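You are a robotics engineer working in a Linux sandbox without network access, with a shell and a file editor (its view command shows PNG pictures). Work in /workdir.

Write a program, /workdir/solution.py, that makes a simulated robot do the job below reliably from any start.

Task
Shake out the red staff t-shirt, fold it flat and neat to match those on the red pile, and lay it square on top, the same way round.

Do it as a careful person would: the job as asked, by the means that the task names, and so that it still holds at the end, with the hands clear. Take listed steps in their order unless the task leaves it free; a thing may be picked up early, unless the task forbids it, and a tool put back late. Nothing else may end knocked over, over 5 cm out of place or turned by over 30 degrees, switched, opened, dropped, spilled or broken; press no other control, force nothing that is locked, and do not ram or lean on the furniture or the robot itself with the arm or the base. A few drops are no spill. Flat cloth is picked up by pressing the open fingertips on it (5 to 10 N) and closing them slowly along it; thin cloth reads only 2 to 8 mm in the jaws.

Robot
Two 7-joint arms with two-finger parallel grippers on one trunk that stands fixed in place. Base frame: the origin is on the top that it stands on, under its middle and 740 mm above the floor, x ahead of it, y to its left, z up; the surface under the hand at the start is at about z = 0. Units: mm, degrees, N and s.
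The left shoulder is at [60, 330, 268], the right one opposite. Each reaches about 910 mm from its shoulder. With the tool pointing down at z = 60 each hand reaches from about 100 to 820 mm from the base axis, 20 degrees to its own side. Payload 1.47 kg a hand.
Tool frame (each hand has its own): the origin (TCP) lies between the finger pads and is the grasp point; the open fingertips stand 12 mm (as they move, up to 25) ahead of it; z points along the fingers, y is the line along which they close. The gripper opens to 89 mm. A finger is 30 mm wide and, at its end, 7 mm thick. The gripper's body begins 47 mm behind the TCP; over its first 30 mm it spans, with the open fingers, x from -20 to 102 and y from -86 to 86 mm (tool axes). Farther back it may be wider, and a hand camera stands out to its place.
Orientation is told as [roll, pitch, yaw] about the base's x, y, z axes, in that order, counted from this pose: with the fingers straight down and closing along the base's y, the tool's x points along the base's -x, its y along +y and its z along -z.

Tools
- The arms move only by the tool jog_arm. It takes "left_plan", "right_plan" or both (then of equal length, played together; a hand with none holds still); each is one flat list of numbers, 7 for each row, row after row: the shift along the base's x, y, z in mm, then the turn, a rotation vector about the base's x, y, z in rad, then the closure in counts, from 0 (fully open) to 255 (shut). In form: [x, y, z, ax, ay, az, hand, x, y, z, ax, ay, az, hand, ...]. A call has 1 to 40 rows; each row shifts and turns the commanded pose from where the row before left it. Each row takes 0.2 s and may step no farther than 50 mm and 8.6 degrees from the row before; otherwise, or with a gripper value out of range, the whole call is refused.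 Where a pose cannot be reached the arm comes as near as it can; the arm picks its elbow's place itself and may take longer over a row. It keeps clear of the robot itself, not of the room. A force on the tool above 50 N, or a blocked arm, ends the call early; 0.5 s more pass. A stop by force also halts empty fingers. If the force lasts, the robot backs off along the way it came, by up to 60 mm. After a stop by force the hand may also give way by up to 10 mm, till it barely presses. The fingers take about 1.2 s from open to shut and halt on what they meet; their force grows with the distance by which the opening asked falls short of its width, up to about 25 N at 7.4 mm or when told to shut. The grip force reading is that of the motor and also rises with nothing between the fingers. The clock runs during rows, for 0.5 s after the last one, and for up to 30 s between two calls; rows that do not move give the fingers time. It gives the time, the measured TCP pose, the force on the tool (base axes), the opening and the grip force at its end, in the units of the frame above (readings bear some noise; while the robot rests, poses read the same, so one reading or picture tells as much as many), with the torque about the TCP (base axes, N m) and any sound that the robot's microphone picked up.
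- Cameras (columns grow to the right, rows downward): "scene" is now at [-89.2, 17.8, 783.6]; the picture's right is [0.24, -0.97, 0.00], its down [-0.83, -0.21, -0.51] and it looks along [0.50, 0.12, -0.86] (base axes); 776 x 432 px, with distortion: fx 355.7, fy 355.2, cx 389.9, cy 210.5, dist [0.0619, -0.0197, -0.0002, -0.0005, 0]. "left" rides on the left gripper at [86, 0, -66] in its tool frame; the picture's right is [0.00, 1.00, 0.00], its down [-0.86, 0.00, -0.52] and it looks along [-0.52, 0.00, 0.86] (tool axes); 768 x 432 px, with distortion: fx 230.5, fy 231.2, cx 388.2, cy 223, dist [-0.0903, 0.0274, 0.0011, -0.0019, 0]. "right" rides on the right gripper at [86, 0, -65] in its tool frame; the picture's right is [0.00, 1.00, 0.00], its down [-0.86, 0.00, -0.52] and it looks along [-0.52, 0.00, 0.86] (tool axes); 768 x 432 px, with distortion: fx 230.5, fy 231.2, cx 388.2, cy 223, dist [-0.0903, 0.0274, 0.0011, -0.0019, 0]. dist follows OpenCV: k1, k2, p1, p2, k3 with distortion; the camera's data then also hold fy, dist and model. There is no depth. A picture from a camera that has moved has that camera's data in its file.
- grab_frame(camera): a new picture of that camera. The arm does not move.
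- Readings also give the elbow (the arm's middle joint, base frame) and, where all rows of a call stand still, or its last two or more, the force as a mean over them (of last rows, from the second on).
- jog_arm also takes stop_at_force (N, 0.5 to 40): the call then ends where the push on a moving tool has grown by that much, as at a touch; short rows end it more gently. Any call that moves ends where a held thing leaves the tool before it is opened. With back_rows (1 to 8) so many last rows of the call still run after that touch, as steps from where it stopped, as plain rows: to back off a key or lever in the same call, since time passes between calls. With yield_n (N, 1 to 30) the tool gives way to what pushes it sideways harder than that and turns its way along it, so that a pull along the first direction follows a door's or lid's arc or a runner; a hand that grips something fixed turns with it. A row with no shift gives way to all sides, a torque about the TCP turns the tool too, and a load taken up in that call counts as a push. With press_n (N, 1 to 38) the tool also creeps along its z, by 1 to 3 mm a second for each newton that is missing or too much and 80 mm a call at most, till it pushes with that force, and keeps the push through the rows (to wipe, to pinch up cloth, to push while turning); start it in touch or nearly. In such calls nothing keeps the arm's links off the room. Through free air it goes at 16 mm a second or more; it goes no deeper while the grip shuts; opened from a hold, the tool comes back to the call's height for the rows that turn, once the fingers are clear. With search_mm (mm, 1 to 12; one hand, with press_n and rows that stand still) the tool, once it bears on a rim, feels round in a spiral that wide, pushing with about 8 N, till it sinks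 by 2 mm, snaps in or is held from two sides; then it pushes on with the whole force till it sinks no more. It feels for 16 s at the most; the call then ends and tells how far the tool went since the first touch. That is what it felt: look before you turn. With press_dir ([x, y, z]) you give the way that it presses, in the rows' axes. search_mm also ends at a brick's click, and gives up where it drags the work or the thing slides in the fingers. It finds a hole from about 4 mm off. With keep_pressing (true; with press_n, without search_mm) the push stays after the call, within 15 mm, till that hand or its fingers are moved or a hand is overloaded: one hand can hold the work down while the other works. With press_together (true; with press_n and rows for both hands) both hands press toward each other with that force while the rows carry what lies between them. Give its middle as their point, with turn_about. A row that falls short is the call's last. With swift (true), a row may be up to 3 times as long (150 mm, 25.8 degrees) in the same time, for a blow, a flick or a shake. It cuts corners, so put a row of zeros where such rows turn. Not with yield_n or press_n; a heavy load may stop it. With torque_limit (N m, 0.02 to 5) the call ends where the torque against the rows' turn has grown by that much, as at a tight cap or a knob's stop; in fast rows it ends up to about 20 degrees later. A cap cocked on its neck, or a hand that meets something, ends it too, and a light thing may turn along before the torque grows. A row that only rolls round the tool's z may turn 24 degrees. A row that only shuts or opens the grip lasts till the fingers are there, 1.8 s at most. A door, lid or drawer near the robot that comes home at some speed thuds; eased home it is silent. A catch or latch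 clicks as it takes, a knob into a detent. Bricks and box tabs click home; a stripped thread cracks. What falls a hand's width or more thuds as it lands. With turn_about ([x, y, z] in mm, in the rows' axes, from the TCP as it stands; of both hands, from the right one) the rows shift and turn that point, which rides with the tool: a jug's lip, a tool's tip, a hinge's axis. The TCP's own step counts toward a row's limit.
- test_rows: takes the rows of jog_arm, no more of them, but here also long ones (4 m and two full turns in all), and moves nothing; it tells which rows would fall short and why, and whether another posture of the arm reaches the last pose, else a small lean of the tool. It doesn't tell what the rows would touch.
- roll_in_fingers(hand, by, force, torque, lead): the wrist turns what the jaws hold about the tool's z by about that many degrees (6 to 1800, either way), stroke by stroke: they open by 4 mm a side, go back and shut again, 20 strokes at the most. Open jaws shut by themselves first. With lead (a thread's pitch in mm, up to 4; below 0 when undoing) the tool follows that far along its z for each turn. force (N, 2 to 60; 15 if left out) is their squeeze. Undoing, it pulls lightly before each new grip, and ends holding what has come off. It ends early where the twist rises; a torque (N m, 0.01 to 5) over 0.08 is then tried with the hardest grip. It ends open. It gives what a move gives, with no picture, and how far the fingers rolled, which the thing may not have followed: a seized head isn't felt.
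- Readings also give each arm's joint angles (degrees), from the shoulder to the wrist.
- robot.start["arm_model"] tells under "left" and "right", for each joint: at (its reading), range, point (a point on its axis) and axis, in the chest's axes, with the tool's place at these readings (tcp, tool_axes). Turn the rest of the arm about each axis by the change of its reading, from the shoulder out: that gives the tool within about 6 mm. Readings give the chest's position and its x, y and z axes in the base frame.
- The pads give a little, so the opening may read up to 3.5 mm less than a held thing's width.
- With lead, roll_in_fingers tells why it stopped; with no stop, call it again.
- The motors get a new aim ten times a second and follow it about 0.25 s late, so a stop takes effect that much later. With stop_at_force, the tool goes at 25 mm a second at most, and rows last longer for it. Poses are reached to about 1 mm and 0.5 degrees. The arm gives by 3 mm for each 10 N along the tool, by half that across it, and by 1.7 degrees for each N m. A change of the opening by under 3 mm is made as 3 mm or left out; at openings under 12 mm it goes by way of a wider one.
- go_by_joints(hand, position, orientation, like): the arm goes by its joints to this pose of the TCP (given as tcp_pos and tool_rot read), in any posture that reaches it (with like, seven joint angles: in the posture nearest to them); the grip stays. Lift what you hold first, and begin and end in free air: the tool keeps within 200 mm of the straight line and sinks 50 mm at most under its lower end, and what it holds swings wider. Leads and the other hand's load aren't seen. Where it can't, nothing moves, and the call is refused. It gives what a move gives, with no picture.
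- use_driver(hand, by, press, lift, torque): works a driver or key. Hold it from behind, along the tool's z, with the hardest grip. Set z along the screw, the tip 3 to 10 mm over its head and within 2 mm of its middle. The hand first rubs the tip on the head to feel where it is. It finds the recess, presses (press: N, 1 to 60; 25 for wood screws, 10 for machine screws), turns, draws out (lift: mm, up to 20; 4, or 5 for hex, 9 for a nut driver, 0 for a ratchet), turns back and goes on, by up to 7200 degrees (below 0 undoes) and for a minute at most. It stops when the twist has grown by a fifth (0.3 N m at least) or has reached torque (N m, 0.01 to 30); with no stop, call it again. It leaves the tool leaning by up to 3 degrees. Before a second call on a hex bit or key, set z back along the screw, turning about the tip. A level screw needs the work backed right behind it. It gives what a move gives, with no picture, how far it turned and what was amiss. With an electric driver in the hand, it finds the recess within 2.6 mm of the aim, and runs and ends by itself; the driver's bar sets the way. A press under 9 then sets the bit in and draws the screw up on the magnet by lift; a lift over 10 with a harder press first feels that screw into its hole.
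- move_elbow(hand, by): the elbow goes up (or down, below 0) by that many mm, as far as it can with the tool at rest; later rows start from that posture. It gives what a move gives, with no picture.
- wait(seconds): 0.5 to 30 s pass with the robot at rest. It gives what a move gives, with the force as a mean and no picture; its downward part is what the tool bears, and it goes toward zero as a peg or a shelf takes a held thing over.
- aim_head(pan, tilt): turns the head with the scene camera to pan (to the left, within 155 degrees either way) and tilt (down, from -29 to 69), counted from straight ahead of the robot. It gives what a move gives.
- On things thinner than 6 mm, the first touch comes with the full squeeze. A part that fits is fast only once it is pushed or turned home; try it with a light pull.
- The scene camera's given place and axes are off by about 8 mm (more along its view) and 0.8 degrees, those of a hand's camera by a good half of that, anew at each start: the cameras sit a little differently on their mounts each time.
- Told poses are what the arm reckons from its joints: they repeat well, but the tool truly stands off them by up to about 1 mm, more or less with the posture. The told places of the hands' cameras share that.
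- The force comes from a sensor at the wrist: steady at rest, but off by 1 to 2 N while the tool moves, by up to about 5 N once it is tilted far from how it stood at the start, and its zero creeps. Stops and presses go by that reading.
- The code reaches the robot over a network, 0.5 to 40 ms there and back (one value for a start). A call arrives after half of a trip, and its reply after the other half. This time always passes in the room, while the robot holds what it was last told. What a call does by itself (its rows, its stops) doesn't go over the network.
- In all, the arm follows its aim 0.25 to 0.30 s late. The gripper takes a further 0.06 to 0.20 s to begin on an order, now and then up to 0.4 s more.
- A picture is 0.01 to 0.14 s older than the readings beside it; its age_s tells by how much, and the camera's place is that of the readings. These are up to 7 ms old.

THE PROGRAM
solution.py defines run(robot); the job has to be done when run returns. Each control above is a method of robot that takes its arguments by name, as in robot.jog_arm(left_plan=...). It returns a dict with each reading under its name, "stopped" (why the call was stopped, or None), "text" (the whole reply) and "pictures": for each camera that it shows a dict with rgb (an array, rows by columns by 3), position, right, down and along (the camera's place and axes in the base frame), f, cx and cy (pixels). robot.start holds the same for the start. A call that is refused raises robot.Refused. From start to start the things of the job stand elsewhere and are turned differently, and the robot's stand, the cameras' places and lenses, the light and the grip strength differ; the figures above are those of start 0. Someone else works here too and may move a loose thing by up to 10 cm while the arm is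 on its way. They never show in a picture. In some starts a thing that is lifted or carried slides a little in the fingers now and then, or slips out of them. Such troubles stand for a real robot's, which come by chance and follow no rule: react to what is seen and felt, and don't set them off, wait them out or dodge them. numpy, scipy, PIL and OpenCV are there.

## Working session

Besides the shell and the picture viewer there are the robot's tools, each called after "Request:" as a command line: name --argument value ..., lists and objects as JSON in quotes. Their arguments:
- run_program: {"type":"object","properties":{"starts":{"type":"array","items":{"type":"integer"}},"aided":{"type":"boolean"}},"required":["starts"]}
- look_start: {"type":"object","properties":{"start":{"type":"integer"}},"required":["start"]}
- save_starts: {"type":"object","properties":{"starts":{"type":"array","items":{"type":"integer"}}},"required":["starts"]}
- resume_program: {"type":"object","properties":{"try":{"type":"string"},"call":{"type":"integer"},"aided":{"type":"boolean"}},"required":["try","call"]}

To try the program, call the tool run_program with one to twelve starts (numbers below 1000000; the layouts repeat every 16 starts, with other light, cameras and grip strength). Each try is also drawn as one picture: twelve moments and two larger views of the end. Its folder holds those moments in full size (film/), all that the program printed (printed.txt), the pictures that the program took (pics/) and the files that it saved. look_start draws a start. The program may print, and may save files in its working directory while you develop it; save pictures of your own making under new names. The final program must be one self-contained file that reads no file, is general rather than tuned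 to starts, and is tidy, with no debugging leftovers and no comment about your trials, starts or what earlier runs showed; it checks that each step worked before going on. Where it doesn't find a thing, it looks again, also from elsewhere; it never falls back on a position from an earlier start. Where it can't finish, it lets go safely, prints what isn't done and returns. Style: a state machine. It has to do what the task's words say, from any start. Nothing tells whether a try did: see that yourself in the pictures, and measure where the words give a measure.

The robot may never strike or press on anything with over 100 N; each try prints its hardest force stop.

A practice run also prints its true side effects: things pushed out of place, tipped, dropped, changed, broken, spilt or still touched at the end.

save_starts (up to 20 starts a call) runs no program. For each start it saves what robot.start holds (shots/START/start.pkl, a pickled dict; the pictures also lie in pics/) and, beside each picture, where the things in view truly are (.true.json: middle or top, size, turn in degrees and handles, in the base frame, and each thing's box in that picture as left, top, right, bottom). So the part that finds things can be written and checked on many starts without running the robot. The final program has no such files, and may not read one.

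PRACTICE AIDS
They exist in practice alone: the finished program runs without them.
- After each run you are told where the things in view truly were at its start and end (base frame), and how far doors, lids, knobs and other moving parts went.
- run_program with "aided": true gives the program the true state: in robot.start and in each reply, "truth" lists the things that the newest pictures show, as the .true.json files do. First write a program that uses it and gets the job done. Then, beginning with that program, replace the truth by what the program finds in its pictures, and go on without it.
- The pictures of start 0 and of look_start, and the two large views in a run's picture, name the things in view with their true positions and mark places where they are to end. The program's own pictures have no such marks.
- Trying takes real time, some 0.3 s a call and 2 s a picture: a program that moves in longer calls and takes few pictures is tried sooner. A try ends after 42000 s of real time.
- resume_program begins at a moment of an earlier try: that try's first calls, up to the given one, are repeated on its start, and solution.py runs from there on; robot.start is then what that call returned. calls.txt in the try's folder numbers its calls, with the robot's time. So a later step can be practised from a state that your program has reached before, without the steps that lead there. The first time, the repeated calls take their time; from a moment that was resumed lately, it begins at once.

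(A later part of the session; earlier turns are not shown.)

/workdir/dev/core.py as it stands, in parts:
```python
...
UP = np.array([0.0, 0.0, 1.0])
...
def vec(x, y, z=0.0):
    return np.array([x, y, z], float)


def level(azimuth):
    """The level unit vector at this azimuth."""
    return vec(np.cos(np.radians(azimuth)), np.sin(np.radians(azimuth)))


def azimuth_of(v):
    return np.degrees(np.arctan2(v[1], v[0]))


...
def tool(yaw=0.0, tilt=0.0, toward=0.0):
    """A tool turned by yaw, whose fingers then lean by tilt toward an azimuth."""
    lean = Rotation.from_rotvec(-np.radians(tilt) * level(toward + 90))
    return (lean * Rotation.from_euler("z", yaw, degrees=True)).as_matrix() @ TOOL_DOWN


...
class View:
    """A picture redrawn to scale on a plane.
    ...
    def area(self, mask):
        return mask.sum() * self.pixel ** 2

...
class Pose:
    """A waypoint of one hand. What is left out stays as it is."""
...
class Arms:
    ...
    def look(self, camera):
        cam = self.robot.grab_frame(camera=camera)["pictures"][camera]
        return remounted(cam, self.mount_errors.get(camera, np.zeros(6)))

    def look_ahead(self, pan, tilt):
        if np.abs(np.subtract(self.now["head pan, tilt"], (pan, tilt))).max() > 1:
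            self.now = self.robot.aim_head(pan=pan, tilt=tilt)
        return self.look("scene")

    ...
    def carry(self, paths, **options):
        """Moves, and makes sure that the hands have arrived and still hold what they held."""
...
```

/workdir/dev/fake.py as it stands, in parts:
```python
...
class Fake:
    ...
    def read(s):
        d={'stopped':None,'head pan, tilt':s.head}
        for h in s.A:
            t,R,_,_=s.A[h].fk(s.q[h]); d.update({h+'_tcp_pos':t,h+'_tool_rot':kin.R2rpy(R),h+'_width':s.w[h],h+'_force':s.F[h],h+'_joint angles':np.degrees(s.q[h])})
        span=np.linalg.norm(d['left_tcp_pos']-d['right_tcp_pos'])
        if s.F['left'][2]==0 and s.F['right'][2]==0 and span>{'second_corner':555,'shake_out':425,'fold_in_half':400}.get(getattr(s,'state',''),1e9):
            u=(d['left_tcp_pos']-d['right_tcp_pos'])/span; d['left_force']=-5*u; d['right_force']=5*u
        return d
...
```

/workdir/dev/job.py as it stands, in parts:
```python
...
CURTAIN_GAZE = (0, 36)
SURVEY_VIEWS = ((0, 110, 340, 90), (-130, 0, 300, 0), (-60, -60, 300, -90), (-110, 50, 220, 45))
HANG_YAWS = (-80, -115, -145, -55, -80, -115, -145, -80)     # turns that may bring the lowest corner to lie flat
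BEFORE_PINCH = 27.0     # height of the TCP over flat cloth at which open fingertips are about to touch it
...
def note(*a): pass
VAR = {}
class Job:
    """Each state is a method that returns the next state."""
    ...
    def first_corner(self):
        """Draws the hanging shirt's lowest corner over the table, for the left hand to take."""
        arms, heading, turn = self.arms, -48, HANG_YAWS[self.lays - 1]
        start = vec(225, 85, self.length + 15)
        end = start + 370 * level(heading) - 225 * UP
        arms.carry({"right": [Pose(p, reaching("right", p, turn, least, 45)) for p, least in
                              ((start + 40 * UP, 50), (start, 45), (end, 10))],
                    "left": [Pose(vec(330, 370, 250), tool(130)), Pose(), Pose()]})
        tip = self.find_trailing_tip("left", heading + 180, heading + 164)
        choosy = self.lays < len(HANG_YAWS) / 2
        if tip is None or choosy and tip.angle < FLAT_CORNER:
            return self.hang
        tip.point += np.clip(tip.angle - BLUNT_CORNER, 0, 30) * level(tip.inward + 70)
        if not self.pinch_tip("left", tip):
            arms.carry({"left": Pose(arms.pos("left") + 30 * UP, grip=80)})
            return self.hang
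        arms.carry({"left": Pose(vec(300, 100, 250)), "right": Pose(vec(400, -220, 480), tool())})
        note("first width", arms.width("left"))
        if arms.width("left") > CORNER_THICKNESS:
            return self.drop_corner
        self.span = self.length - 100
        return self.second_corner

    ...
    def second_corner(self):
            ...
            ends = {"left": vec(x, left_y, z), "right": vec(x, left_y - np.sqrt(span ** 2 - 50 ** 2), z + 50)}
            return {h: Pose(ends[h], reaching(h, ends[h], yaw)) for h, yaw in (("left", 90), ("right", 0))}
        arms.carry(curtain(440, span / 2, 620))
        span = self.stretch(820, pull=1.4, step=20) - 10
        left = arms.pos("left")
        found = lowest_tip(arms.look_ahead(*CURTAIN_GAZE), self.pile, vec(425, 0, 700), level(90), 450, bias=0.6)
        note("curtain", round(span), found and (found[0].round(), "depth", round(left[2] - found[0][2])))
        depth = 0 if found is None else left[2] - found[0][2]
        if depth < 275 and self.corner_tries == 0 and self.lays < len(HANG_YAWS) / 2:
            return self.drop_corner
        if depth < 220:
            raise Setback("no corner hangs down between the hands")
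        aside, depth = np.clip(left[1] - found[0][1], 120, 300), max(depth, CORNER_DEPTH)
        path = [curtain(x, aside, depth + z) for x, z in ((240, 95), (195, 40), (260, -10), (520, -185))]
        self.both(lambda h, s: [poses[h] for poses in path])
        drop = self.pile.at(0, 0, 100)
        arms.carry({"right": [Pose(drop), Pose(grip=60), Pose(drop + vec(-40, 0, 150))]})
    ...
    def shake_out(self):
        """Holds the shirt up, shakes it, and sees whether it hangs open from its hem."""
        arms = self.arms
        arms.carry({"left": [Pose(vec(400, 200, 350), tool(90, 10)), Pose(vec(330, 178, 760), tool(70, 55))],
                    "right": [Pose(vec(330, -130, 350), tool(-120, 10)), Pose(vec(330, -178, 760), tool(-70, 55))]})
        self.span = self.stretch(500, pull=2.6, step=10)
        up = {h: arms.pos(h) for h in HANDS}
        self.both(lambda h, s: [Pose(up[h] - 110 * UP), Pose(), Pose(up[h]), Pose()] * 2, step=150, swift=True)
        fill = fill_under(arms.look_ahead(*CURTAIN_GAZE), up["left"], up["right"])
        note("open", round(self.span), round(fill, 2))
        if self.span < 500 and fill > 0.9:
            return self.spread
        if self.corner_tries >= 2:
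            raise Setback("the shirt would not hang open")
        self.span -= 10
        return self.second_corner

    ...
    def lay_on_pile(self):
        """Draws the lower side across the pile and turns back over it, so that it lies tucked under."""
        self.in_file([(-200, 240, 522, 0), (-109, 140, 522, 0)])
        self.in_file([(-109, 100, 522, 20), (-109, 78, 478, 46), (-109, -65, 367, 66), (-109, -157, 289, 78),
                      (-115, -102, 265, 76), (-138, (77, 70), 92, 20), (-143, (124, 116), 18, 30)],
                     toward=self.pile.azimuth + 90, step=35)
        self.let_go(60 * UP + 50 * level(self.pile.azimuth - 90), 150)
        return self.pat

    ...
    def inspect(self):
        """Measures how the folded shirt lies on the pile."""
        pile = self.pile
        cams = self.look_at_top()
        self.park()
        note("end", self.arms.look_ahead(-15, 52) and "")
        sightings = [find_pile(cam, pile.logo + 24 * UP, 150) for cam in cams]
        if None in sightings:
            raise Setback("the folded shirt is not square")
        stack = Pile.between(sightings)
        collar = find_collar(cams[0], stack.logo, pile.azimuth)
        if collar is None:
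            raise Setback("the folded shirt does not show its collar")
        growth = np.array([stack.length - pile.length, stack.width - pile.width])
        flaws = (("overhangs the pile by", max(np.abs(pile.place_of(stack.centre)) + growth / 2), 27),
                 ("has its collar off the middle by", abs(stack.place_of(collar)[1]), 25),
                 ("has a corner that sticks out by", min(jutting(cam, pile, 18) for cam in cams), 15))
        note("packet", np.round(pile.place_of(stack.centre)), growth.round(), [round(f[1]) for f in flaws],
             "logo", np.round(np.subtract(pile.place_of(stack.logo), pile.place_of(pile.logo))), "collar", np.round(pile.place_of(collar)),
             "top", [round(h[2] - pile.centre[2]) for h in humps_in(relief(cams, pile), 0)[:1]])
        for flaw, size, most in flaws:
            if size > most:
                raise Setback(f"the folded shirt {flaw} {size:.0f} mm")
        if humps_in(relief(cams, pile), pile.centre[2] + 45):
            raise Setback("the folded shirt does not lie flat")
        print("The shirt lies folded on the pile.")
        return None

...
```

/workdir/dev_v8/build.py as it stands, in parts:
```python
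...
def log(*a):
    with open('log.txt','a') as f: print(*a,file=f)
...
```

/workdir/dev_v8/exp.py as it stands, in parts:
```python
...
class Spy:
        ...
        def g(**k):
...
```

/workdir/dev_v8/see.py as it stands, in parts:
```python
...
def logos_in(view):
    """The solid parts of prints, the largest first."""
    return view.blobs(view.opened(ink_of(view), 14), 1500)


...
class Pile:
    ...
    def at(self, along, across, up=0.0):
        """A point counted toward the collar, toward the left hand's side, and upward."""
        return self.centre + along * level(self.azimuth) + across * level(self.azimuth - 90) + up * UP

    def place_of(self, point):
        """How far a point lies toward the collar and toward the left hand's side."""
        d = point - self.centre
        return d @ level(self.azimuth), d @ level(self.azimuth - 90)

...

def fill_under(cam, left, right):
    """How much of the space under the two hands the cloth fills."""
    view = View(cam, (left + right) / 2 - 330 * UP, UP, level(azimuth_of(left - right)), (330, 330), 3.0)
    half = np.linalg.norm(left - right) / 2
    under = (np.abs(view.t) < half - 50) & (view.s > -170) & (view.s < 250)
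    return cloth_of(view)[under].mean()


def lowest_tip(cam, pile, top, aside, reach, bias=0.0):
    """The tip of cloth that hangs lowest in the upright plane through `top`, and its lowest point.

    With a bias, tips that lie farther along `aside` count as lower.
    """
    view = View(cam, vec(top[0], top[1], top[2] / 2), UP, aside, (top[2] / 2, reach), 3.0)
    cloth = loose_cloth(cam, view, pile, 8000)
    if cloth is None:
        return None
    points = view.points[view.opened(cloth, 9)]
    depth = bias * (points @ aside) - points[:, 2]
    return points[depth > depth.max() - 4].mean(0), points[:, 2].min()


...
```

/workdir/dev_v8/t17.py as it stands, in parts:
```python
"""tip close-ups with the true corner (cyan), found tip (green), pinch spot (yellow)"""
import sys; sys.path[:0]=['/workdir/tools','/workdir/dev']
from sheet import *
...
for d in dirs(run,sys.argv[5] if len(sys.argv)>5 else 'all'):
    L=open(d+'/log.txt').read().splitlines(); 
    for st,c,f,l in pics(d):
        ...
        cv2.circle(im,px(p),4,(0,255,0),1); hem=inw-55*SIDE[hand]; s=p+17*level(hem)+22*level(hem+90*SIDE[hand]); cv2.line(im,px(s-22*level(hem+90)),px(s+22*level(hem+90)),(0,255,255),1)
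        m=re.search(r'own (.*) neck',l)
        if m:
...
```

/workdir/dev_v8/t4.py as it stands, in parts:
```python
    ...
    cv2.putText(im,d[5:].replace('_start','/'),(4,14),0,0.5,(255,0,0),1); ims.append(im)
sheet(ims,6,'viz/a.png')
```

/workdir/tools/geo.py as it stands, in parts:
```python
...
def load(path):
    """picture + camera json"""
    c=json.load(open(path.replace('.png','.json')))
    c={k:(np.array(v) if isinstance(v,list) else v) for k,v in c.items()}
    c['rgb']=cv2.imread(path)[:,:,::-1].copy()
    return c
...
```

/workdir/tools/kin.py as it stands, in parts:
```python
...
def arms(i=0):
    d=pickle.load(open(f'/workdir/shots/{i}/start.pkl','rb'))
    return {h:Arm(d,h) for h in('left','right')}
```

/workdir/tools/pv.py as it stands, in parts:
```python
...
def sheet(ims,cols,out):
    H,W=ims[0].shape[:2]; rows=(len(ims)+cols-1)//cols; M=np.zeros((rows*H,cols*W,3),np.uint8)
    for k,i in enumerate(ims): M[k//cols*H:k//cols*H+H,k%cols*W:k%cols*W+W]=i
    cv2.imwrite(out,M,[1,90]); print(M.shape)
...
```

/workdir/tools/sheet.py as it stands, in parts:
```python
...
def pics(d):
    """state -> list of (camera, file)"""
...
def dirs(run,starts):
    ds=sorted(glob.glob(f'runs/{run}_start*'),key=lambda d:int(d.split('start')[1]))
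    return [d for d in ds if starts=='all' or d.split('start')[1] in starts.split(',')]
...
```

```bash
cd /workdir && cp -r dev dev_v9 && python - <<'EOF'
import re
p='dev/job.py'; s=open(p).read()
def rep(a,b):
    global s
    assert s.count(a)==1,(a,s.count(a)); s=s.replace(a,b)
rep("HANG_YAWS = (-80, -115, -145, -55, -80, -115, -145, -80)     # turns that may bring the lowest corner to lie flat",
    "HANG_YAWS = (-80, -110, -55, -80, -55, -80)     # turns that may bring the lowest corner to lie flat")
rep("self.span = self.length - 100","self.span = self.length - 120")
rep("if depth < 275 and self.corner_tries == 0 and self.lays < len(HANG_YAWS) / 2:","if depth < 300 and self.corner_tries == 0 and self.lays < len(HANG_YAWS):")
rep('''        fill = fill_under(arms.look_ahead(*CURTAIN_GAZE), up["left"], up["right"])
        note("open", round(self.span), round(fill, 2))
        if self.span < 500 and fill > 0.9:''','''        drop = print_under(arms.look_ahead(*CURTAIN_GAZE), up["left"], up["right"])
        note("open", round(self.span), round(drop))
        if self.span < 500 and drop > 300:''')
rep("(-109, -157, 289, 78),\n                      (-115, -102, 265, 76), (-138, (77, 70), 92, 20), (-143, (124, 116), 18, 30)]",
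    "(-109, (-157, -144), 289, 78),\n                      (-115, (-102, -92), 265, 76), (-138, (77, 70), 92, 20), (-143, (124, 113), 18, 30)]")
rep('''        growth = np.array(''','''        self.handle = pile.at(130, np.clip(pile.place_of(collar)[1] - 100, -115, -60), 20)
        growth = np.array(''')
open(p,'w').write(s)
p='dev/see.py'; s=open(p).read()
a=s.index('def fill_under'); b=s.index('def lowest_tip')
s=s[:a]+'''def print_under(cam, left, right):
    """How far under the two hands the whole print shows on the hanging shirt; 0 if it does not."""
    view = View(cam, (left + right) / 2 - 330 * UP, UP, level(azimuth_of(left - right)), (330, 330), 3.0)
    return next((330 - view.s[logo].mean() for logo in logos_in(view) if view.area(logo) > 2600), 0.0)


'''+s[b:]
open(p,'w').write(s)
EOF
cat > dev/e8.py <<'EOF'
# treatments of the hanging shirt
class E(Job):
    def measure(s,name):
        s.arms.carry({"right":Pose()},rows=4)
        s.arms.look("left"); log('treat',name)
    def hang(s):
        Job.hang(s); a=s.arms; log('treat none')
        top=vec(290,40,720); turn=-80
        a.carry({"right":Pose(top,tool(turn,60,45))})
        def vert():
            a.carry({"right":[Pose(top-120*UP),Pose(),Pose(top+20*UP),Pose()]*2+[Pose(top)]},step=150,swift=True)
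        def side(az):
            d=70*level(az)
            a.carry({"right":[Pose(top+d),Pose(),Pose(top-d),Pose()]*2+[Pose(top)]},step=150,swift=True)
        def circle(sg):
            a.carry({"right":[Pose(top+70*level(sg*60*k)) for k in range(13)]+[Pose(top)]},step=150,swift=True)
        T=[('vert',vert),('side150',lambda:side(150)),('side60',lambda:side(60)),('ccw',lambda:circle(1))]
        k=VAR['k']; T=T[k:]+T[:k]
        for name,f in T:
            f(); s.measure(name)
        return s.first_corner
    def pinch_tip(s,hand,tip): raise SystemExit
def setup(n):
    global FLAT_CORNER
    FLAT_CORNER=0
    VAR.update(most=0,k=n%4)
    class F(E):
        def run(s):
            try: E.run(s)
            except SystemExit: pass
        def give_up(s): return None
    return F
EOF
python dev/build.py dev dev/e8.py && cat dev/exp.py | head -30
```

```text
"""dev wrapper: logging, truth"""
import sys,time
sys.path[:0]=['/workdir/tools']
import numpy as np
from lib0 import log,which,aim,lean
class Spy:
    def __init__(s,r): s.r=r; s.start=r.start; s.Refused=r.Refused; s.T=None; s.t=0; s.npic=3
    def __getattr__(s,n):
        f=getattr(s.r,n)
        def g(**k):
            d=f(**k)
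            if n=='grab_frame':
                t=d.get('truth') or []
                t=t.get('things',t) if isinstance(t,dict) else t
                t=[x for x in t if x['name'].startswith('red')]
                if t: s.T=t=t[0]; log('  pic',k['camera'],'own',np.array(t['own_corners']).astype(int).tolist(),'neck',np.array(t['neck']).astype(int).tolist(),'top',t['top_z'],'corners',np.array(t['corners']).astype(int).tolist(),'open',t.get('lies_open'),'centre',t.get('centre'))
                else: log('  pic',k['camera'])
            elif n!='test_rows':
                s.t=d['time']; I=lambda x:[int(round(v)) for v in x]
                log(f"{n[:3]} t={d['time']}",*[f"{h[0].upper()}{I(d[h+'_tcp_pos'])}{I(d[h+'_tool_rot'])} F{d[h+'_force']} w{d[h+'_width']}" for h in('left','right')],d['stopped'] or '')
                log('    q',*[I(d[h+'_joint angles']) for h in('left','right')])
                for l in d['text'].splitlines():
                    if 'short' in l or 'reach' in l: log('   !!',l[:300])
            return d
        return g
def drive(job,state,most=30):
    for _ in range(most):
        if state is None: break
        log('==',state.__name__)
        try: state=state()
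```

Request:
run_program --starts '[310,311,312,313,314,315,316,317,318,319,297,299]' --aided true

```text
start 310: the program ran to its end; ended at 72 s after 44 calls; force stops 0; side effects: staff shirt is still touched; picture: runs/044_start310/film.png
truly, at the start (base frame, mm): red staff t-shirt middle [303.0, 53.0, 47.0], its own corners (two of the hem, then the upper outer ends) [[366.0, -34.0, 2.0], [347.0, -2.0, 1.0], [406.0, 39.0, 30.0], [399.0, 26.0, 4.0]], the middle of its top edge [264.0, 101.0, 81.0], 12% lying open; folded staff t-shirt middle [538.0, -194.0, 29.0], turned 136.0 degrees; folded staff t-shirt middle [537.0, -201.0, 9.0], turned 134.0 degrees; laundry basket middle [286.0, -463.0, 45.0], turned 135.0 degrees
truly, at the end (base frame, mm): red staff t-shirt middle [409.0, -109.0, 107.0], its own corners (two of the hem, then the upper outer ends) [[248.0, 38.0, 2.0], [302.0, 95.0, 4.0], [406.0, -50.0, 1.0], [401.0, -217.0, 62.0]], the middle of its top edge [481.0, -233.0, 257.0], 16% lying open; folded staff t-shirt middle [538.0, -194.0, 29.0], turned 136.0 degrees; folded staff t-shirt middle [537.0, -201.0, 9.0], turned 134.0 degrees; laundry basket middle [286.0, -463.0, 45.0], turned 135.0 degrees

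start 311: the program ran to its end; ended at 68 s after 44 calls; force stops 0; side effects: staff shirt is still touched; picture: runs/044_start311/film.png
truly, at the start (base frame, mm): red staff t-shirt middle [309.0, 57.0, 46.0], its own corners (two of the hem, then the upper outer ends) [[347.0, -43.0, 2.0], [337.0, -8.0, 1.0], [405.0, 16.0, 30.0], [395.0, 6.0, 4.0]], the middle of its top edge [285.0, 114.0, 80.0], 12% lying open; folded staff t-shirt middle [538.0, -194.0, 29.0], turned 136.0 degrees; folded staff t-shirt middle [537.0, -201.0, 9.0], turned 134.0 degrees; laundry basket middle [286.0, -463.0, 45.0], turned 135.0 degrees
truly, at the end (base frame, mm): red staff t-shirt middle [405.0, -108.0, 100.0], its own corners (two of the hem, then the upper outer ends) [[193.0, -6.0, 3.0], [271.0, 129.0, 13.0], [383.0, -23.0, 1.0], [411.0, -220.0, 51.0]], the middle of its top edge [478.0, -223.0, 237.0], 18% lying open; folded staff t-shirt middle [538.0, -194.0, 29.0], turned 136.0 degrees; folded staff t-shirt middle [537.0, -201.0, 9.0], turned 134.0 degrees; laundry basket middle [286.0, -463.0, 45.0], turned 135.0 degrees

start 312: the program ran to its end; ended at 73 s after 43 calls; force stops 0; side effects: staff shirt is still touched; picture: runs/044_start312/film.png
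truly, at the start (base frame, mm): red staff t-shirt middle [327.0, 61.0, 46.0], its own corners (two of the hem, then the upper outer ends) [[332.0, -46.0, 2.0], [334.0, -10.0, 1.0], [406.0, -8.0, 30.0], [393.0, -14.0, 4.0]], the middle of its top edge [321.0, 122.0, 80.0], 12% lying open; folded staff t-shirt middle [538.0, -194.0, 29.0], turned 136.0 degrees; folded staff t-shirt middle [537.0, -201.0, 9.0], turned 134.0 degrees; laundry basket middle [286.0, -463.0, 45.0], turned 135.0 degrees
truly, at the end (base frame, mm): red staff t-shirt middle [405.0, -117.0, 109.0], its own corners (two of the hem, then the upper outer ends) [[313.0, 81.0, 2.0], [270.0, 97.0, 11.0], [379.0, -68.0, 5.0], [420.0, -218.0, 60.0]], the middle of its top edge [473.0, -229.0, 245.0], 21% lying open; folded staff t-shirt middle [538.0, -194.0, 29.0], turned 136.0 degrees; folded staff t-shirt middle [537.0, -201.0, 9.0], turned 134.0 degrees; laundry basket middle [286.0, -463.0, 45.0], turned 135.0 degrees

start 313: the program ran to its end; ended at 69 s after 44 calls; force stops 0; side effects: staff shirt is still touched; picture: runs/044_start313/film.png
truly, at the start (base frame, mm): red staff t-shirt middle [287.0, 7.0, 46.0], its own corners (two of the hem, then the upper outer ends) [[311.0, -97.0, 2.0], [307.0, -61.0, 1.0], [377.0, -46.0, 30.0], [365.0, -55.0, 4.0]], the middle of its top edge [270.0, 67.0, 80.0], 12% lying open; folded staff t-shirt middle [467.0, -265.0, 29.0], turned 136.0 degrees; folded staff t-shirt middle [467.0, -272.0, 9.0], turned 134.0 degrees; laundry basket middle [216.0, -534.0, 45.0], turned 135.0 degrees
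truly, at the end (base frame, mm): red staff t-shirt middle [400.0, -107.0, 104.0], its own corners (two of the hem, then the upper outer ends) [[276.0, 34.0, 2.0], [256.0, 123.0, 12.0], [372.0, -55.0, 1.0], [422.0, -226.0, 51.0]], the middle of its top edge [484.0, -230.0, 246.0], 16% lying open; folded staff t-shirt middle [468.0, -265.0, 29.0], turned 136.0 degrees; folded staff t-shirt middle [467.0, -272.0, 9.0], turned 134.0 degrees

start 314: the program ran to its end; ended at 71 s after 44 calls; force stops 0; side effects: staff shirt is still touched; picture: runs/044_start314/film.png
truly, at the start (base frame, mm): red staff t-shirt middle [352.0, 38.0, 46.0], its own corners (two of the hem, then the upper outer ends) [[388.0, -62.0, 2.0], [379.0, -27.0, 1.0], [447.0, -5.0, 30.0], [436.0, -14.0, 4.0]], the middle of its top edge [328.0, 96.0, 79.0], 12% lying open; folded staff t-shirt middle [503.0, -229.0, 29.0], turned 136.0 degrees; folded staff t-shirt middle [502.0, -236.0, 9.0], turned 134.0 degrees
truly, at the end (base frame, mm): red staff t-shirt middle [409.0, -100.0, 105.0], its own corners (two of the hem, then the upper outer ends) [[203.0, 31.0, 3.0], [279.0, 87.0, 12.0], [385.0, -48.0, 1.0], [415.0, -214.0, 65.0]], the middle of its top edge [485.0, -225.0, 252.0], 17% lying open; folded staff t-shirt middle [503.0, -229.0, 29.0], turned 136.0 degrees; folded staff t-shirt middle [502.0, -236.0, 9.0], turned 134.0 degrees

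start 315: the program ran to its end; ended at 71 s after 44 calls; force stops 0; side effects: staff shirt is still touched; picture: runs/044_start315/film.png
truly, at the start (base frame, mm): red staff t-shirt middle [322.0, 81.0, 46.0], its own corners (two of the hem, then the upper outer ends) [[350.0, -23.0, 2.0], [344.0, 14.0, 1.0], [414.0, 30.0, 30.0], [402.0, 22.0, 4.0]], the middle of its top edge [303.0, 139.0, 80.0], 12% lying open; folded staff t-shirt middle [538.0, -194.0, 29.0], turned 136.0 degrees; folded staff t-shirt middle [537.0, -201.0, 9.0], turned 134.0 degrees; laundry basket middle [286.0, -463.0, 45.0], turned 135.0 degrees
truly, at the end (base frame, mm): red staff t-shirt middle [404.0, -106.0, 103.0], its own corners (two of the hem, then the upper outer ends) [[278.0, 48.0, 2.0], [275.0, 134.0, 10.0], [389.0, -34.0, 1.0], [422.0, -218.0, 54.0]], the middle of its top edge [481.0, -225.0, 241.0], 17% lying open; folded staff t-shirt middle [538.0, -194.0, 29.0], turned 136.0 degrees; folded staff t-shirt middle [537.0, -201.0, 9.0], turned 134.0 degrees; laundry basket middle [286.0, -463.0, 45.0], turned 135.0 degrees

start 316: the program ran to its end; ended at 66 s after 43 calls; force stops 0; side effects: staff shirt is still touched; picture: runs/044_start316/film.png
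truly, at the start (base frame, mm): red staff t-shirt middle [375.0, 44.0, 46.0], its own corners (two of the hem, then the upper outer ends) [[430.0, -48.0, 2.0], [415.0, -14.0, 1.0], [477.0, 21.0, 30.0], [469.0, 9.0, 4.0]], the middle of its top edge [341.0, 95.0, 80.0], 12% lying open; folded staff t-shirt middle [574.0, -229.0, 29.0], turned 136.0 degrees; folded staff t-shirt middle [573.0, -236.0, 9.0], turned 134.0 degrees; laundry basket middle [322.0, -499.0, 45.0], turned 135.0 degrees
truly, at the end (base frame, mm): red staff t-shirt middle [410.0, -110.0, 108.0], its own corners (two of the hem, then the upper outer ends) [[238.0, 36.0, 2.0], [270.0, 79.0, 4.0], [397.0, -67.0, 1.0], [430.0, -237.0, 67.0]], the middle of its top edge [483.0, -228.0, 263.0], 16% lying open; folded staff t-shirt middle [574.0, -229.0, 29.0], turned 136.0 degrees; folded staff t-shirt middle [573.0, -236.0, 9.0], turned 134.0 degrees

start 317: the program ran to its end; ended at 72 s after 43 calls; force stops 0; side effects: staff shirt is still touched; picture: runs/044_start317/film.png
truly, at the start (base frame, mm): red staff t-shirt middle [283.0, 5.0, 46.0], its own corners (two of the hem, then the upper outer ends) [[307.0, -100.0, 2.0], [303.0, -64.0, 1.0], [373.0, -49.0, 30.0], [361.0, -58.0, 4.0]], the middle of its top edge [266.0, 64.0, 80.0], 12% lying open; folded staff t-shirt middle [467.0, -265.0, 29.0], turned 136.0 degrees; folded staff t-shirt middle [467.0, -272.0, 9.0], turned 134.0 degrees; laundry basket middle [216.0, -534.0, 45.0], turned 135.0 degrees
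truly, at the end (base frame, mm): red staff t-shirt middle [396.0, -108.0, 113.0], its own corners (two of the hem, then the upper outer ends) [[248.0, 43.0, 1.0], [236.0, 127.0, 13.0], [351.0, -70.0, 1.0], [415.0, -223.0, 69.0]], the middle of its top edge [485.0, -225.0, 260.0], 16% lying open; folded staff t-shirt middle [468.0, -265.0, 29.0], turned 136.0 degrees; folded staff t-shirt middle [467.0, -272.0, 9.0], turned 134.0 degrees

start 318: the program ran to its end; ended at 69 s after 44 calls; force stops 0; side effects: staff shirt is still touched; picture: runs/044_start318/film.png
truly, at the start (base frame, mm): red staff t-shirt middle [348.0, 88.0, 46.0], its own corners (two of the hem, then the upper outer ends) [[379.0, -15.0, 2.0], [372.0, 21.0, 1.0], [441.0, 41.0, 30.0], [430.0, 32.0, 4.0]], the middle of its top edge [327.0, 146.0, 81.0], 12% lying open; folded staff t-shirt middle [538.0, -194.0, 29.0], turned 136.0 degrees; folded staff t-shirt middle [537.0, -201.0, 9.0], turned 134.0 degrees; laundry basket middle [286.0, -463.0, 45.0], turned 135.0 degrees
truly, at the end (base frame, mm): red staff t-shirt middle [411.0, -106.0, 106.0], its own corners (two of the hem, then the upper outer ends) [[252.0, 40.0, 2.0], [263.0, 126.0, 10.0], [418.0, -34.0, 1.0], [423.0, -225.0, 60.0]], the middle of its top edge [484.0, -226.0, 251.0], 18% lying open; folded staff t-shirt middle [538.0, -194.0, 29.0], turned 136.0 degrees; folded staff t-shirt middle [537.0, -201.0, 9.0], turned 134.0 degrees; laundry basket middle [286.0, -463.0, 45.0], turned 135.0 degrees

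start 319: the program ran to its end; ended at 74 s after 44 calls; force stops 0; side effects: staff shirt is still touched; picture: runs/044_start319/film.png
truly, at the start (base frame, mm): red staff t-shirt middle [334.0, 57.0, 46.0], its own corners (two of the hem, then the upper outer ends) [[352.0, -49.0, 2.0], [350.0, -12.0, 1.0], [421.0, -1.0, 30.0], [408.0, -9.0, 4.0]], the middle of its top edge [320.0, 117.0, 80.0], 12% lying open; folded staff t-shirt middle [538.0, -194.0, 29.0], turned 136.0 degrees; folded staff t-shirt middle [537.0, -201.0, 9.0], turned 134.0 degrees
truly, at the end (base frame, mm): red staff t-shirt middle [403.0, -106.0, 110.0], its own corners (two of the hem, then the upper outer ends) [[271.0, 40.0, 2.0], [253.0, 104.0, 20.0], [414.0, -42.0, 1.0], [423.0, -239.0, 62.0]], the middle of its top edge [471.0, -218.0, 248.0], 16% lying open; folded staff t-shirt middle [538.0, -194.0, 29.0], turned 136.0 degrees; folded staff t-shirt middle [537.0, -201.0, 9.0], turned 134.0 degrees; laundry basket middle [286.0, -463.0, 45.0], turned 135.0 degrees

start 297: the program ran to its end; ended at 67 s after 43 calls; force stops 0; side effects: staff shirt is still touched; picture: runs/044_start297/film.png
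truly, at the start (base frame, mm): red staff t-shirt middle [287.0, 7.0, 46.0], its own corners (two of the hem, then the upper outer ends) [[311.0, -97.0, 2.0], [307.0, -61.0, 1.0], [377.0, -46.0, 30.0], [365.0, -55.0, 4.0]], the middle of its top edge [270.0, 67.0, 80.0], 12% lying open; folded staff t-shirt middle [468.0, -265.0, 29.0], turned 136.0 degrees; folded staff t-shirt middle [467.0, -272.0, 9.0], turned 134.0 degrees
truly, at the end (base frame, mm): red staff t-shirt middle [403.0, -109.0, 112.0], its own corners (two of the hem, then the upper outer ends) [[244.0, 34.0, 2.0], [236.0, 152.0, 11.0], [372.0, -70.0, 1.0], [422.0, -223.0, 68.0]], the middle of its top edge [474.0, -214.0, 257.0], 22% lying open; folded staff t-shirt middle [468.0, -265.0, 29.0], turned 136.0 degrees; folded staff t-shirt middle [467.0, -272.0, 9.0], turned 134.0 degrees

start 299: the program ran to its end; ended at 72 s after 44 calls; force stops 0; side effects: staff shirt is still touched; picture: runs/044_start299/film.png
truly, at the start (base frame, mm): red staff t-shirt middle [322.0, 81.0, 46.0], its own corners (two of the hem, then the upper outer ends) [[350.0, -23.0, 2.0], [344.0, 14.0, 1.0], [414.0, 30.0, 30.0], [402.0, 22.0, 4.0]], the middle of its top edge [303.0, 139.0, 80.0], 12% lying open; folded staff t-shirt middle [538.0, -194.0, 29.0], turned 136.0 degrees; folded staff t-shirt middle [537.0, -201.0, 9.0], turned 134.0 degrees
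truly, at the end (base frame, mm): red staff t-shirt middle [407.0, -97.0, 105.0], its own corners (two of the hem, then the upper outer ends) [[231.0, 50.0, 7.0], [258.0, 103.0, 3.0], [410.0, -11.0, 1.0], [407.0, -231.0, 59.0]], the middle of its top edge [466.0, -214.0, 241.0], 22% lying open; folded staff t-shirt middle [538.0, -194.0, 29.0], turned 136.0 degrees; folded staff t-shirt middle [537.0, -201.0, 9.0], turned 134.0 degrees; laundry basket middle [286.0, -463.0, 45.0], turned 135.0 degrees
```

```bash
cd /workdir && cat > dev/t23.py <<'EOF'
import sys; sys.path[:0]=['/workdir/tools','/workdir/dev']
from sheet import *
ims=[]
for d in dirs(sys.argv[1],'all'):
    L=open(d+'/log.txt').read().splitlines(); o=d[-3:]
    for st,c,f,l in pics(d):
        if st!='hang': continue
        i=L.index(l.rstrip('\n')); name=next(x for x in L[i:] if x.startswith('treat'))[6:]
        m=re.search(r'own (.*) neck',l)
        if m:
            B,A,C,D=np.array(eval(m.group(1)),float); g=lambda p:f"{round(azimuth_of(p-A))%360},{np.linalg.norm((p-A)[:2]):.0f}"
            o+=f" | {name} B{g(B)} C{g(C)} dz{C[2]-A[2]:.0f}"
        v=View(load(f),vec(305,55,A[2]+120),-UP,level(0),(140,130),1.4); im=np.clip((v.rgb-4)*2.2,0,255).astype(np.uint8)[:,:,::-1].copy()
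        cv2.putText(im,f"{d[-3:]} {name}",(4,14),0,0.5,(255,255,0),1); ims.append(im)
    print(o,[x[-5:] for x in L if x.startswith('tip')])
sheet(ims,10,'viz/a.png')
EOF
python dev/t23.py 044; python dev/t17.py viz/b.png 044 first_corner 6
```

```text
297 | none B269,102 C351,51 dz179 | side150 B286,76 C49,82 dz193 | side60 B311,100 C30,97 dz191 | ccw B303,93 C354,103 dz192 | vert B306,92 C8,88 dz195 [' 113)']
299 | none B263,100 C301,60 dz185 | ccw B315,28 C210,8 dz190 | vert B289,53 C39,13 dz190 | side150 B260,42 C303,31 dz195 | side60 B229,58 C96,63 dz195 [' 155)']
310 | none B252,118 C311,63 dz173 | side60 B239,100 C11,69 dz191 | ccw B298,60 C71,50 dz188 | vert B280,72 C35,32 dz189 | side150 B245,56 C27,22 dz188 [' 128)']
311 | none B241,118 C347,40 dz168 | ccw B243,87 C42,48 dz185 | vert B237,83 C75,53 dz186 | side150 B250,80 C30,54 dz187 | side60 B237,95 C41,64 dz186 [', 90)']
312 | none B259,120 C286,85 dz177 | vert B260,112 C288,95 dz183 | side150 B291,77 C306,119 dz194 | side60 B272,58 C291,96 dz194 | ccw B82,28 C354,59 dz188 [' 199)']
313 | none B260,118 C6,29 dz172 | side150 B231,85 C78,59 dz186 | side60 B321,62 C53,94 dz190 | ccw B283,74 C321,63 dz182 | vert B293,69 C342,35 dz188 [', 94)']
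314 | none B227,135 C316,29 dz174 | side60 B224,111 C305,42 dz189 | ccw B247,100 C7,26 dz191 | vert B246,92 C54,26 dz191 | side150 B236,89 C84,28 dz187 [' 170)']
315 | none B257,113 C94,16 dz157 | ccw B272,88 C344,56 dz171 | vert B265,74 C36,31 dz178 | side150 B264,48 C36,44 dz181 | side60 B297,63 C15,48 dz183 [' 115)']
316 | none B256,107 C5,23 dz169 | vert B259,96 C7,25 dz175 | side150 B311,30 C58,75 dz185 | side60 B280,52 C66,98 dz189 | ccw B266,63 C90,27 dz188 [' 178)']
317 | none B257,114 C321,64 dz179 | side150 B303,69 C352,69 dz188 | side60 B300,92 C12,66 dz188 | ccw B312,77 C9,74 dz186 | vert B308,84 C22,52 dz190 [' 111)']
318 | none B258,120 C4,31 dz173 | side60 B238,111 C39,44 dz185 | ccw B281,92 C321,45 dz191 | vert B276,91 C325,55 dz192 | side150 B294,72 C2,75 dz192 [' 118)']
319 | none B270,109 C20,35 dz178 | ccw B263,70 C80,54 dz189 | vert B263,66 C51,50 dz188 | side150 B297,80 C23,62 dz196 | side60 B307,73 C42,66 dz199 [', 91)']
(1206, 1860, 3)
(516, 1890, 3)
```

View /workdir/viz/a.png

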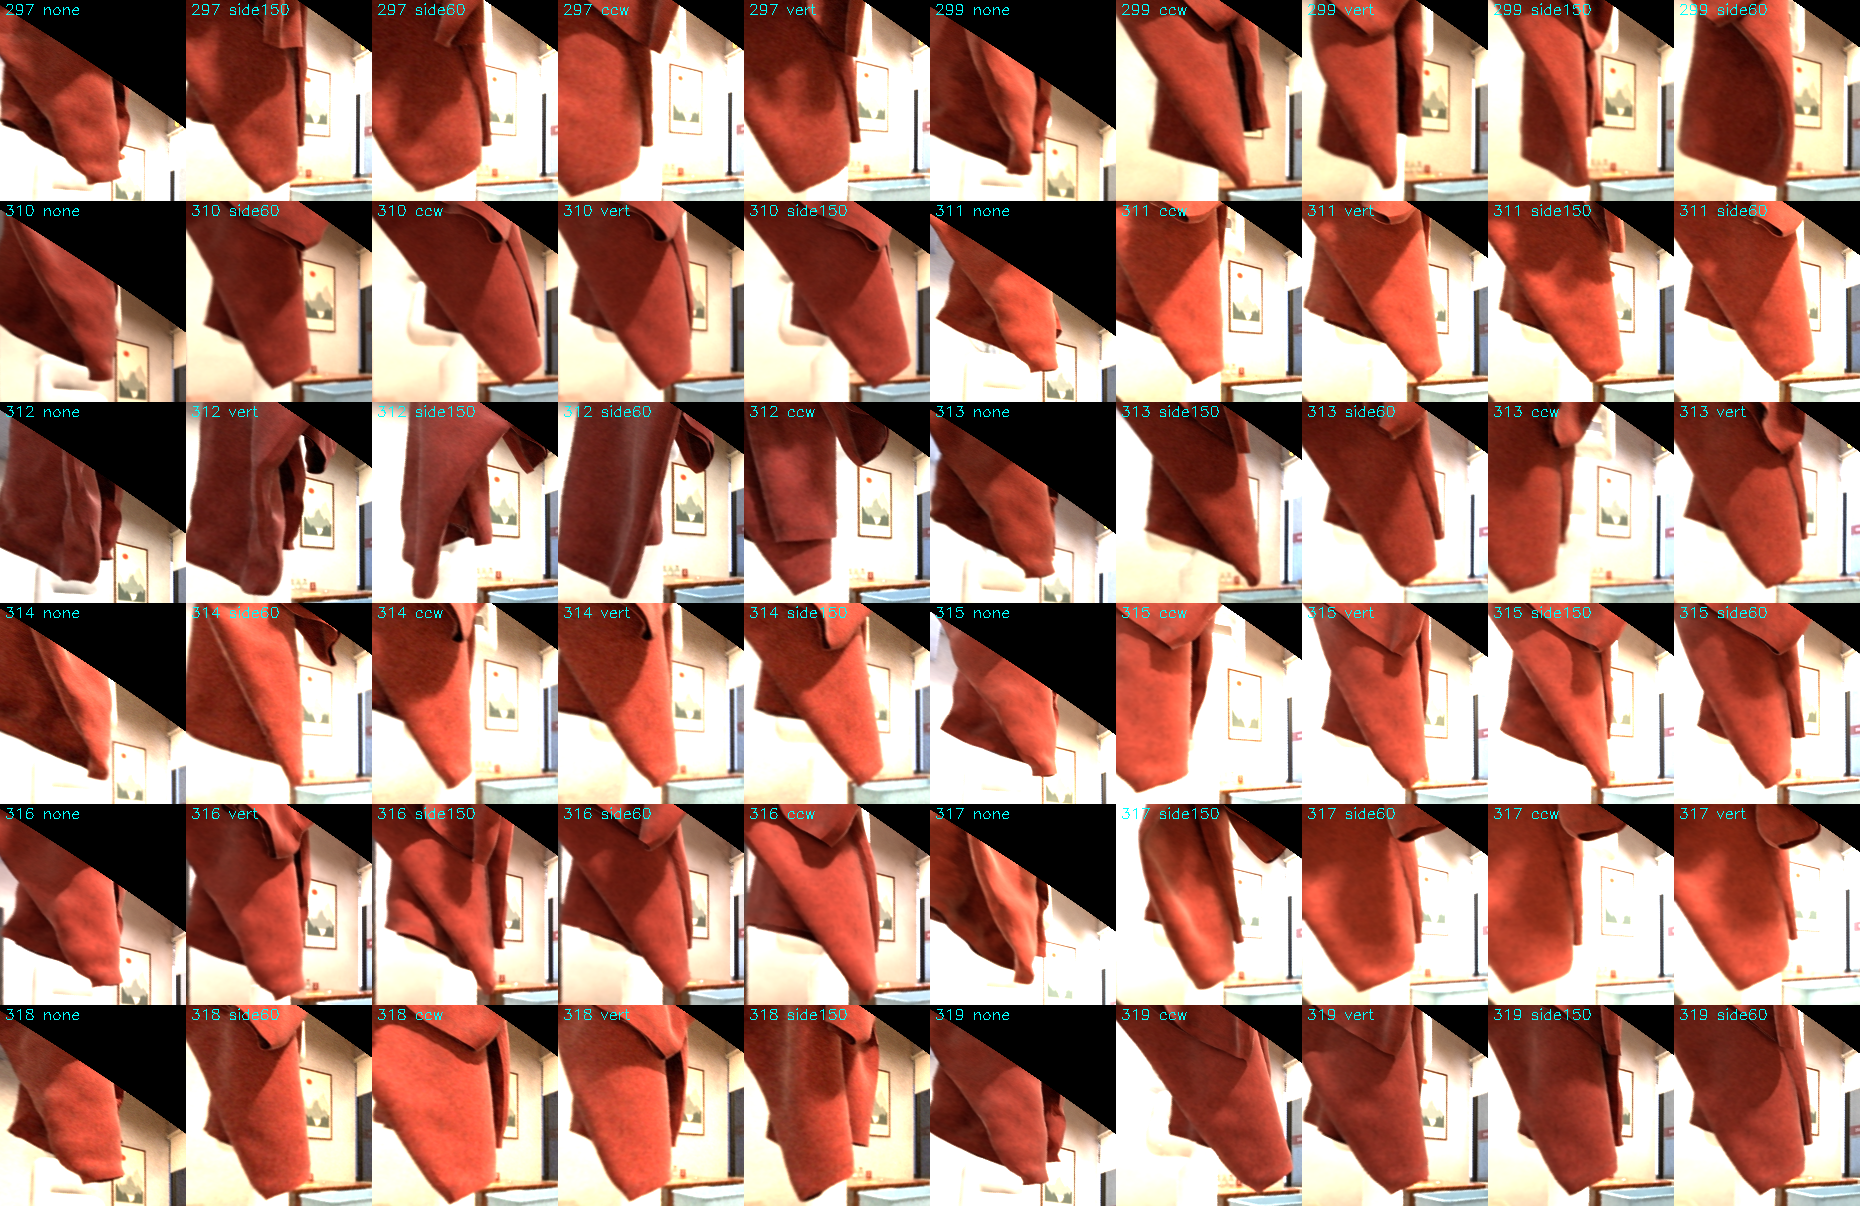

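View /workdir/viz/b.png

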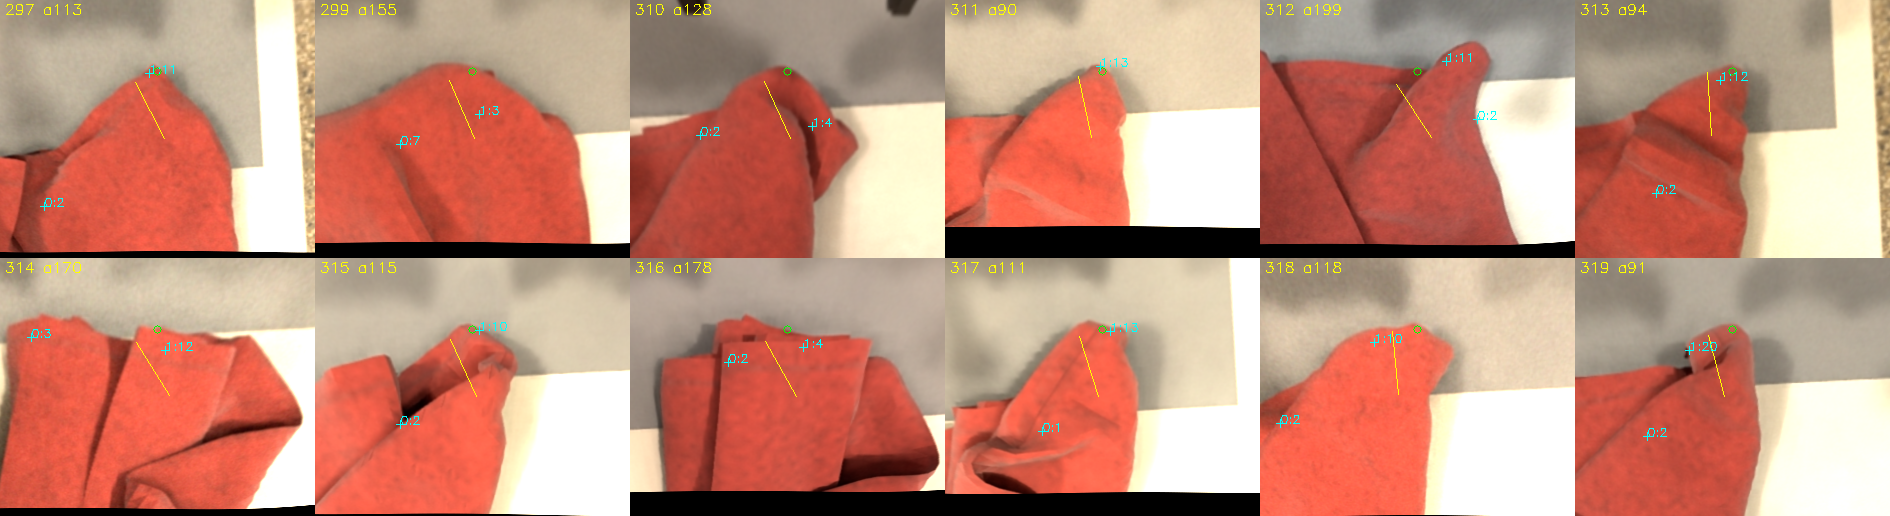

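```bash
cd /workdir; sed -i 's/fill_under/print_under/' dev/fake.py; grep -n "print_under" dev/fake.py; sed -n 40,73p dev/fake.py
```

```text
45:    C.find_logo=lambda cam,near,reach:near; C.print_under=lambda *a:1; C.find_collar=lambda cam,logo,az:logo+155*C.level(az)+12*C.level(az-90)
def play(lay,start=0,verbose=None,Job=None):
    r=Fake(start,verbose); vec=C.vec
    P=C.Pile(vec(*PC[lay],39),226.,350,277,None); P.logo=P.at(-77,0)
    C.Arms.look=lambda s,c:None; C.find_pile=lambda *a:P; C.remounted=lambda *a:None; C.mount_error=lambda *a:np.zeros(6)
    C.View=types.SimpleNamespace(flat=lambda *a:None); C.cloth_of=lambda v:None
    C.find_logo=lambda cam,near,reach:near; C.print_under=lambda *a:1; C.find_collar=lambda cam,logo,az:logo+155*C.level(az)+12*C.level(az-90)
    bad=[int(os.environ.get('BAD',0))]
    def ft(v,c,out,near=None):
        if near is None: return C.Tip(vec(235,140,5) if out<140 else vec(230,20,5),0,0)
        bad[0]-=1; return C.Tip(near,out+180+(0 if out<140 else 12),120 if bad[0]<0 else 90) if bad[0]<0 or bad[0]%2 and False else None
    C.relief=lambda *a:0; C.humps_in=lambda p,z:[] if z>80 else [P.at(-125,-105,35),P.at(95,100,35),P.at(100,-100,35),P.at(-125,100,35)]; C.jutting=lambda *a:0; C.find_tip=ft; C.loose_cloth=lambda *a:1
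    C.lowest_tip=lambda cam,pile,top,aside,reach,bias=0:(vec(425,37,290),290) if bias else (vec(350,50,255),800-int(os.environ.get('LEN',545)))
    class J(Job or C.Job):
        def find_heap(s,cam): m=P.at(-80,300); return m,m+vec(-40,40),10
        def trailing_tip(s,out): return vec(235,140,5) if out<140 else vec(230,20,5)
        def cloth_on_line(s,cam,mid,az,reach): return (-80,20) if reach<200 else (-165,150)
        def hem_test(s): pass
        def lies_flat(s,*a): return True
    def note(*a):
        if a[0]=='==':
            r.state=a[1]
            if verbose: print(*a)
    C.note=note; C.VAR.update(strict=False,most=0)
    j=J(r); tch=C.Arms.touch
    def touch(s,hands,force):
        if r.state=='survey': s.move({'right':C.Pose(vec(*s.pos('right')[:2],64))})
        s.move({h:C.Pose() for h in hands},press_n=force)
    C.Arms.touch=touch
    j.run(); return r.stat
if __name__=='__main__':
    if len(sys.argv)>1: play(sys.argv[1],0,sys.argv[2])
    else:
        S={l:play(l) for l in PC}
        for k in S['A']: print('%-14s %-5s'%k,*['| e%3d z%3d q1 %3d m%3d/%d'%(S[l][k]['e'],S[l][k]['z'],S[l][k]['q1'],S[l][k]['m'],S[l][k]['j']) for l in S if k in S[l]])
```

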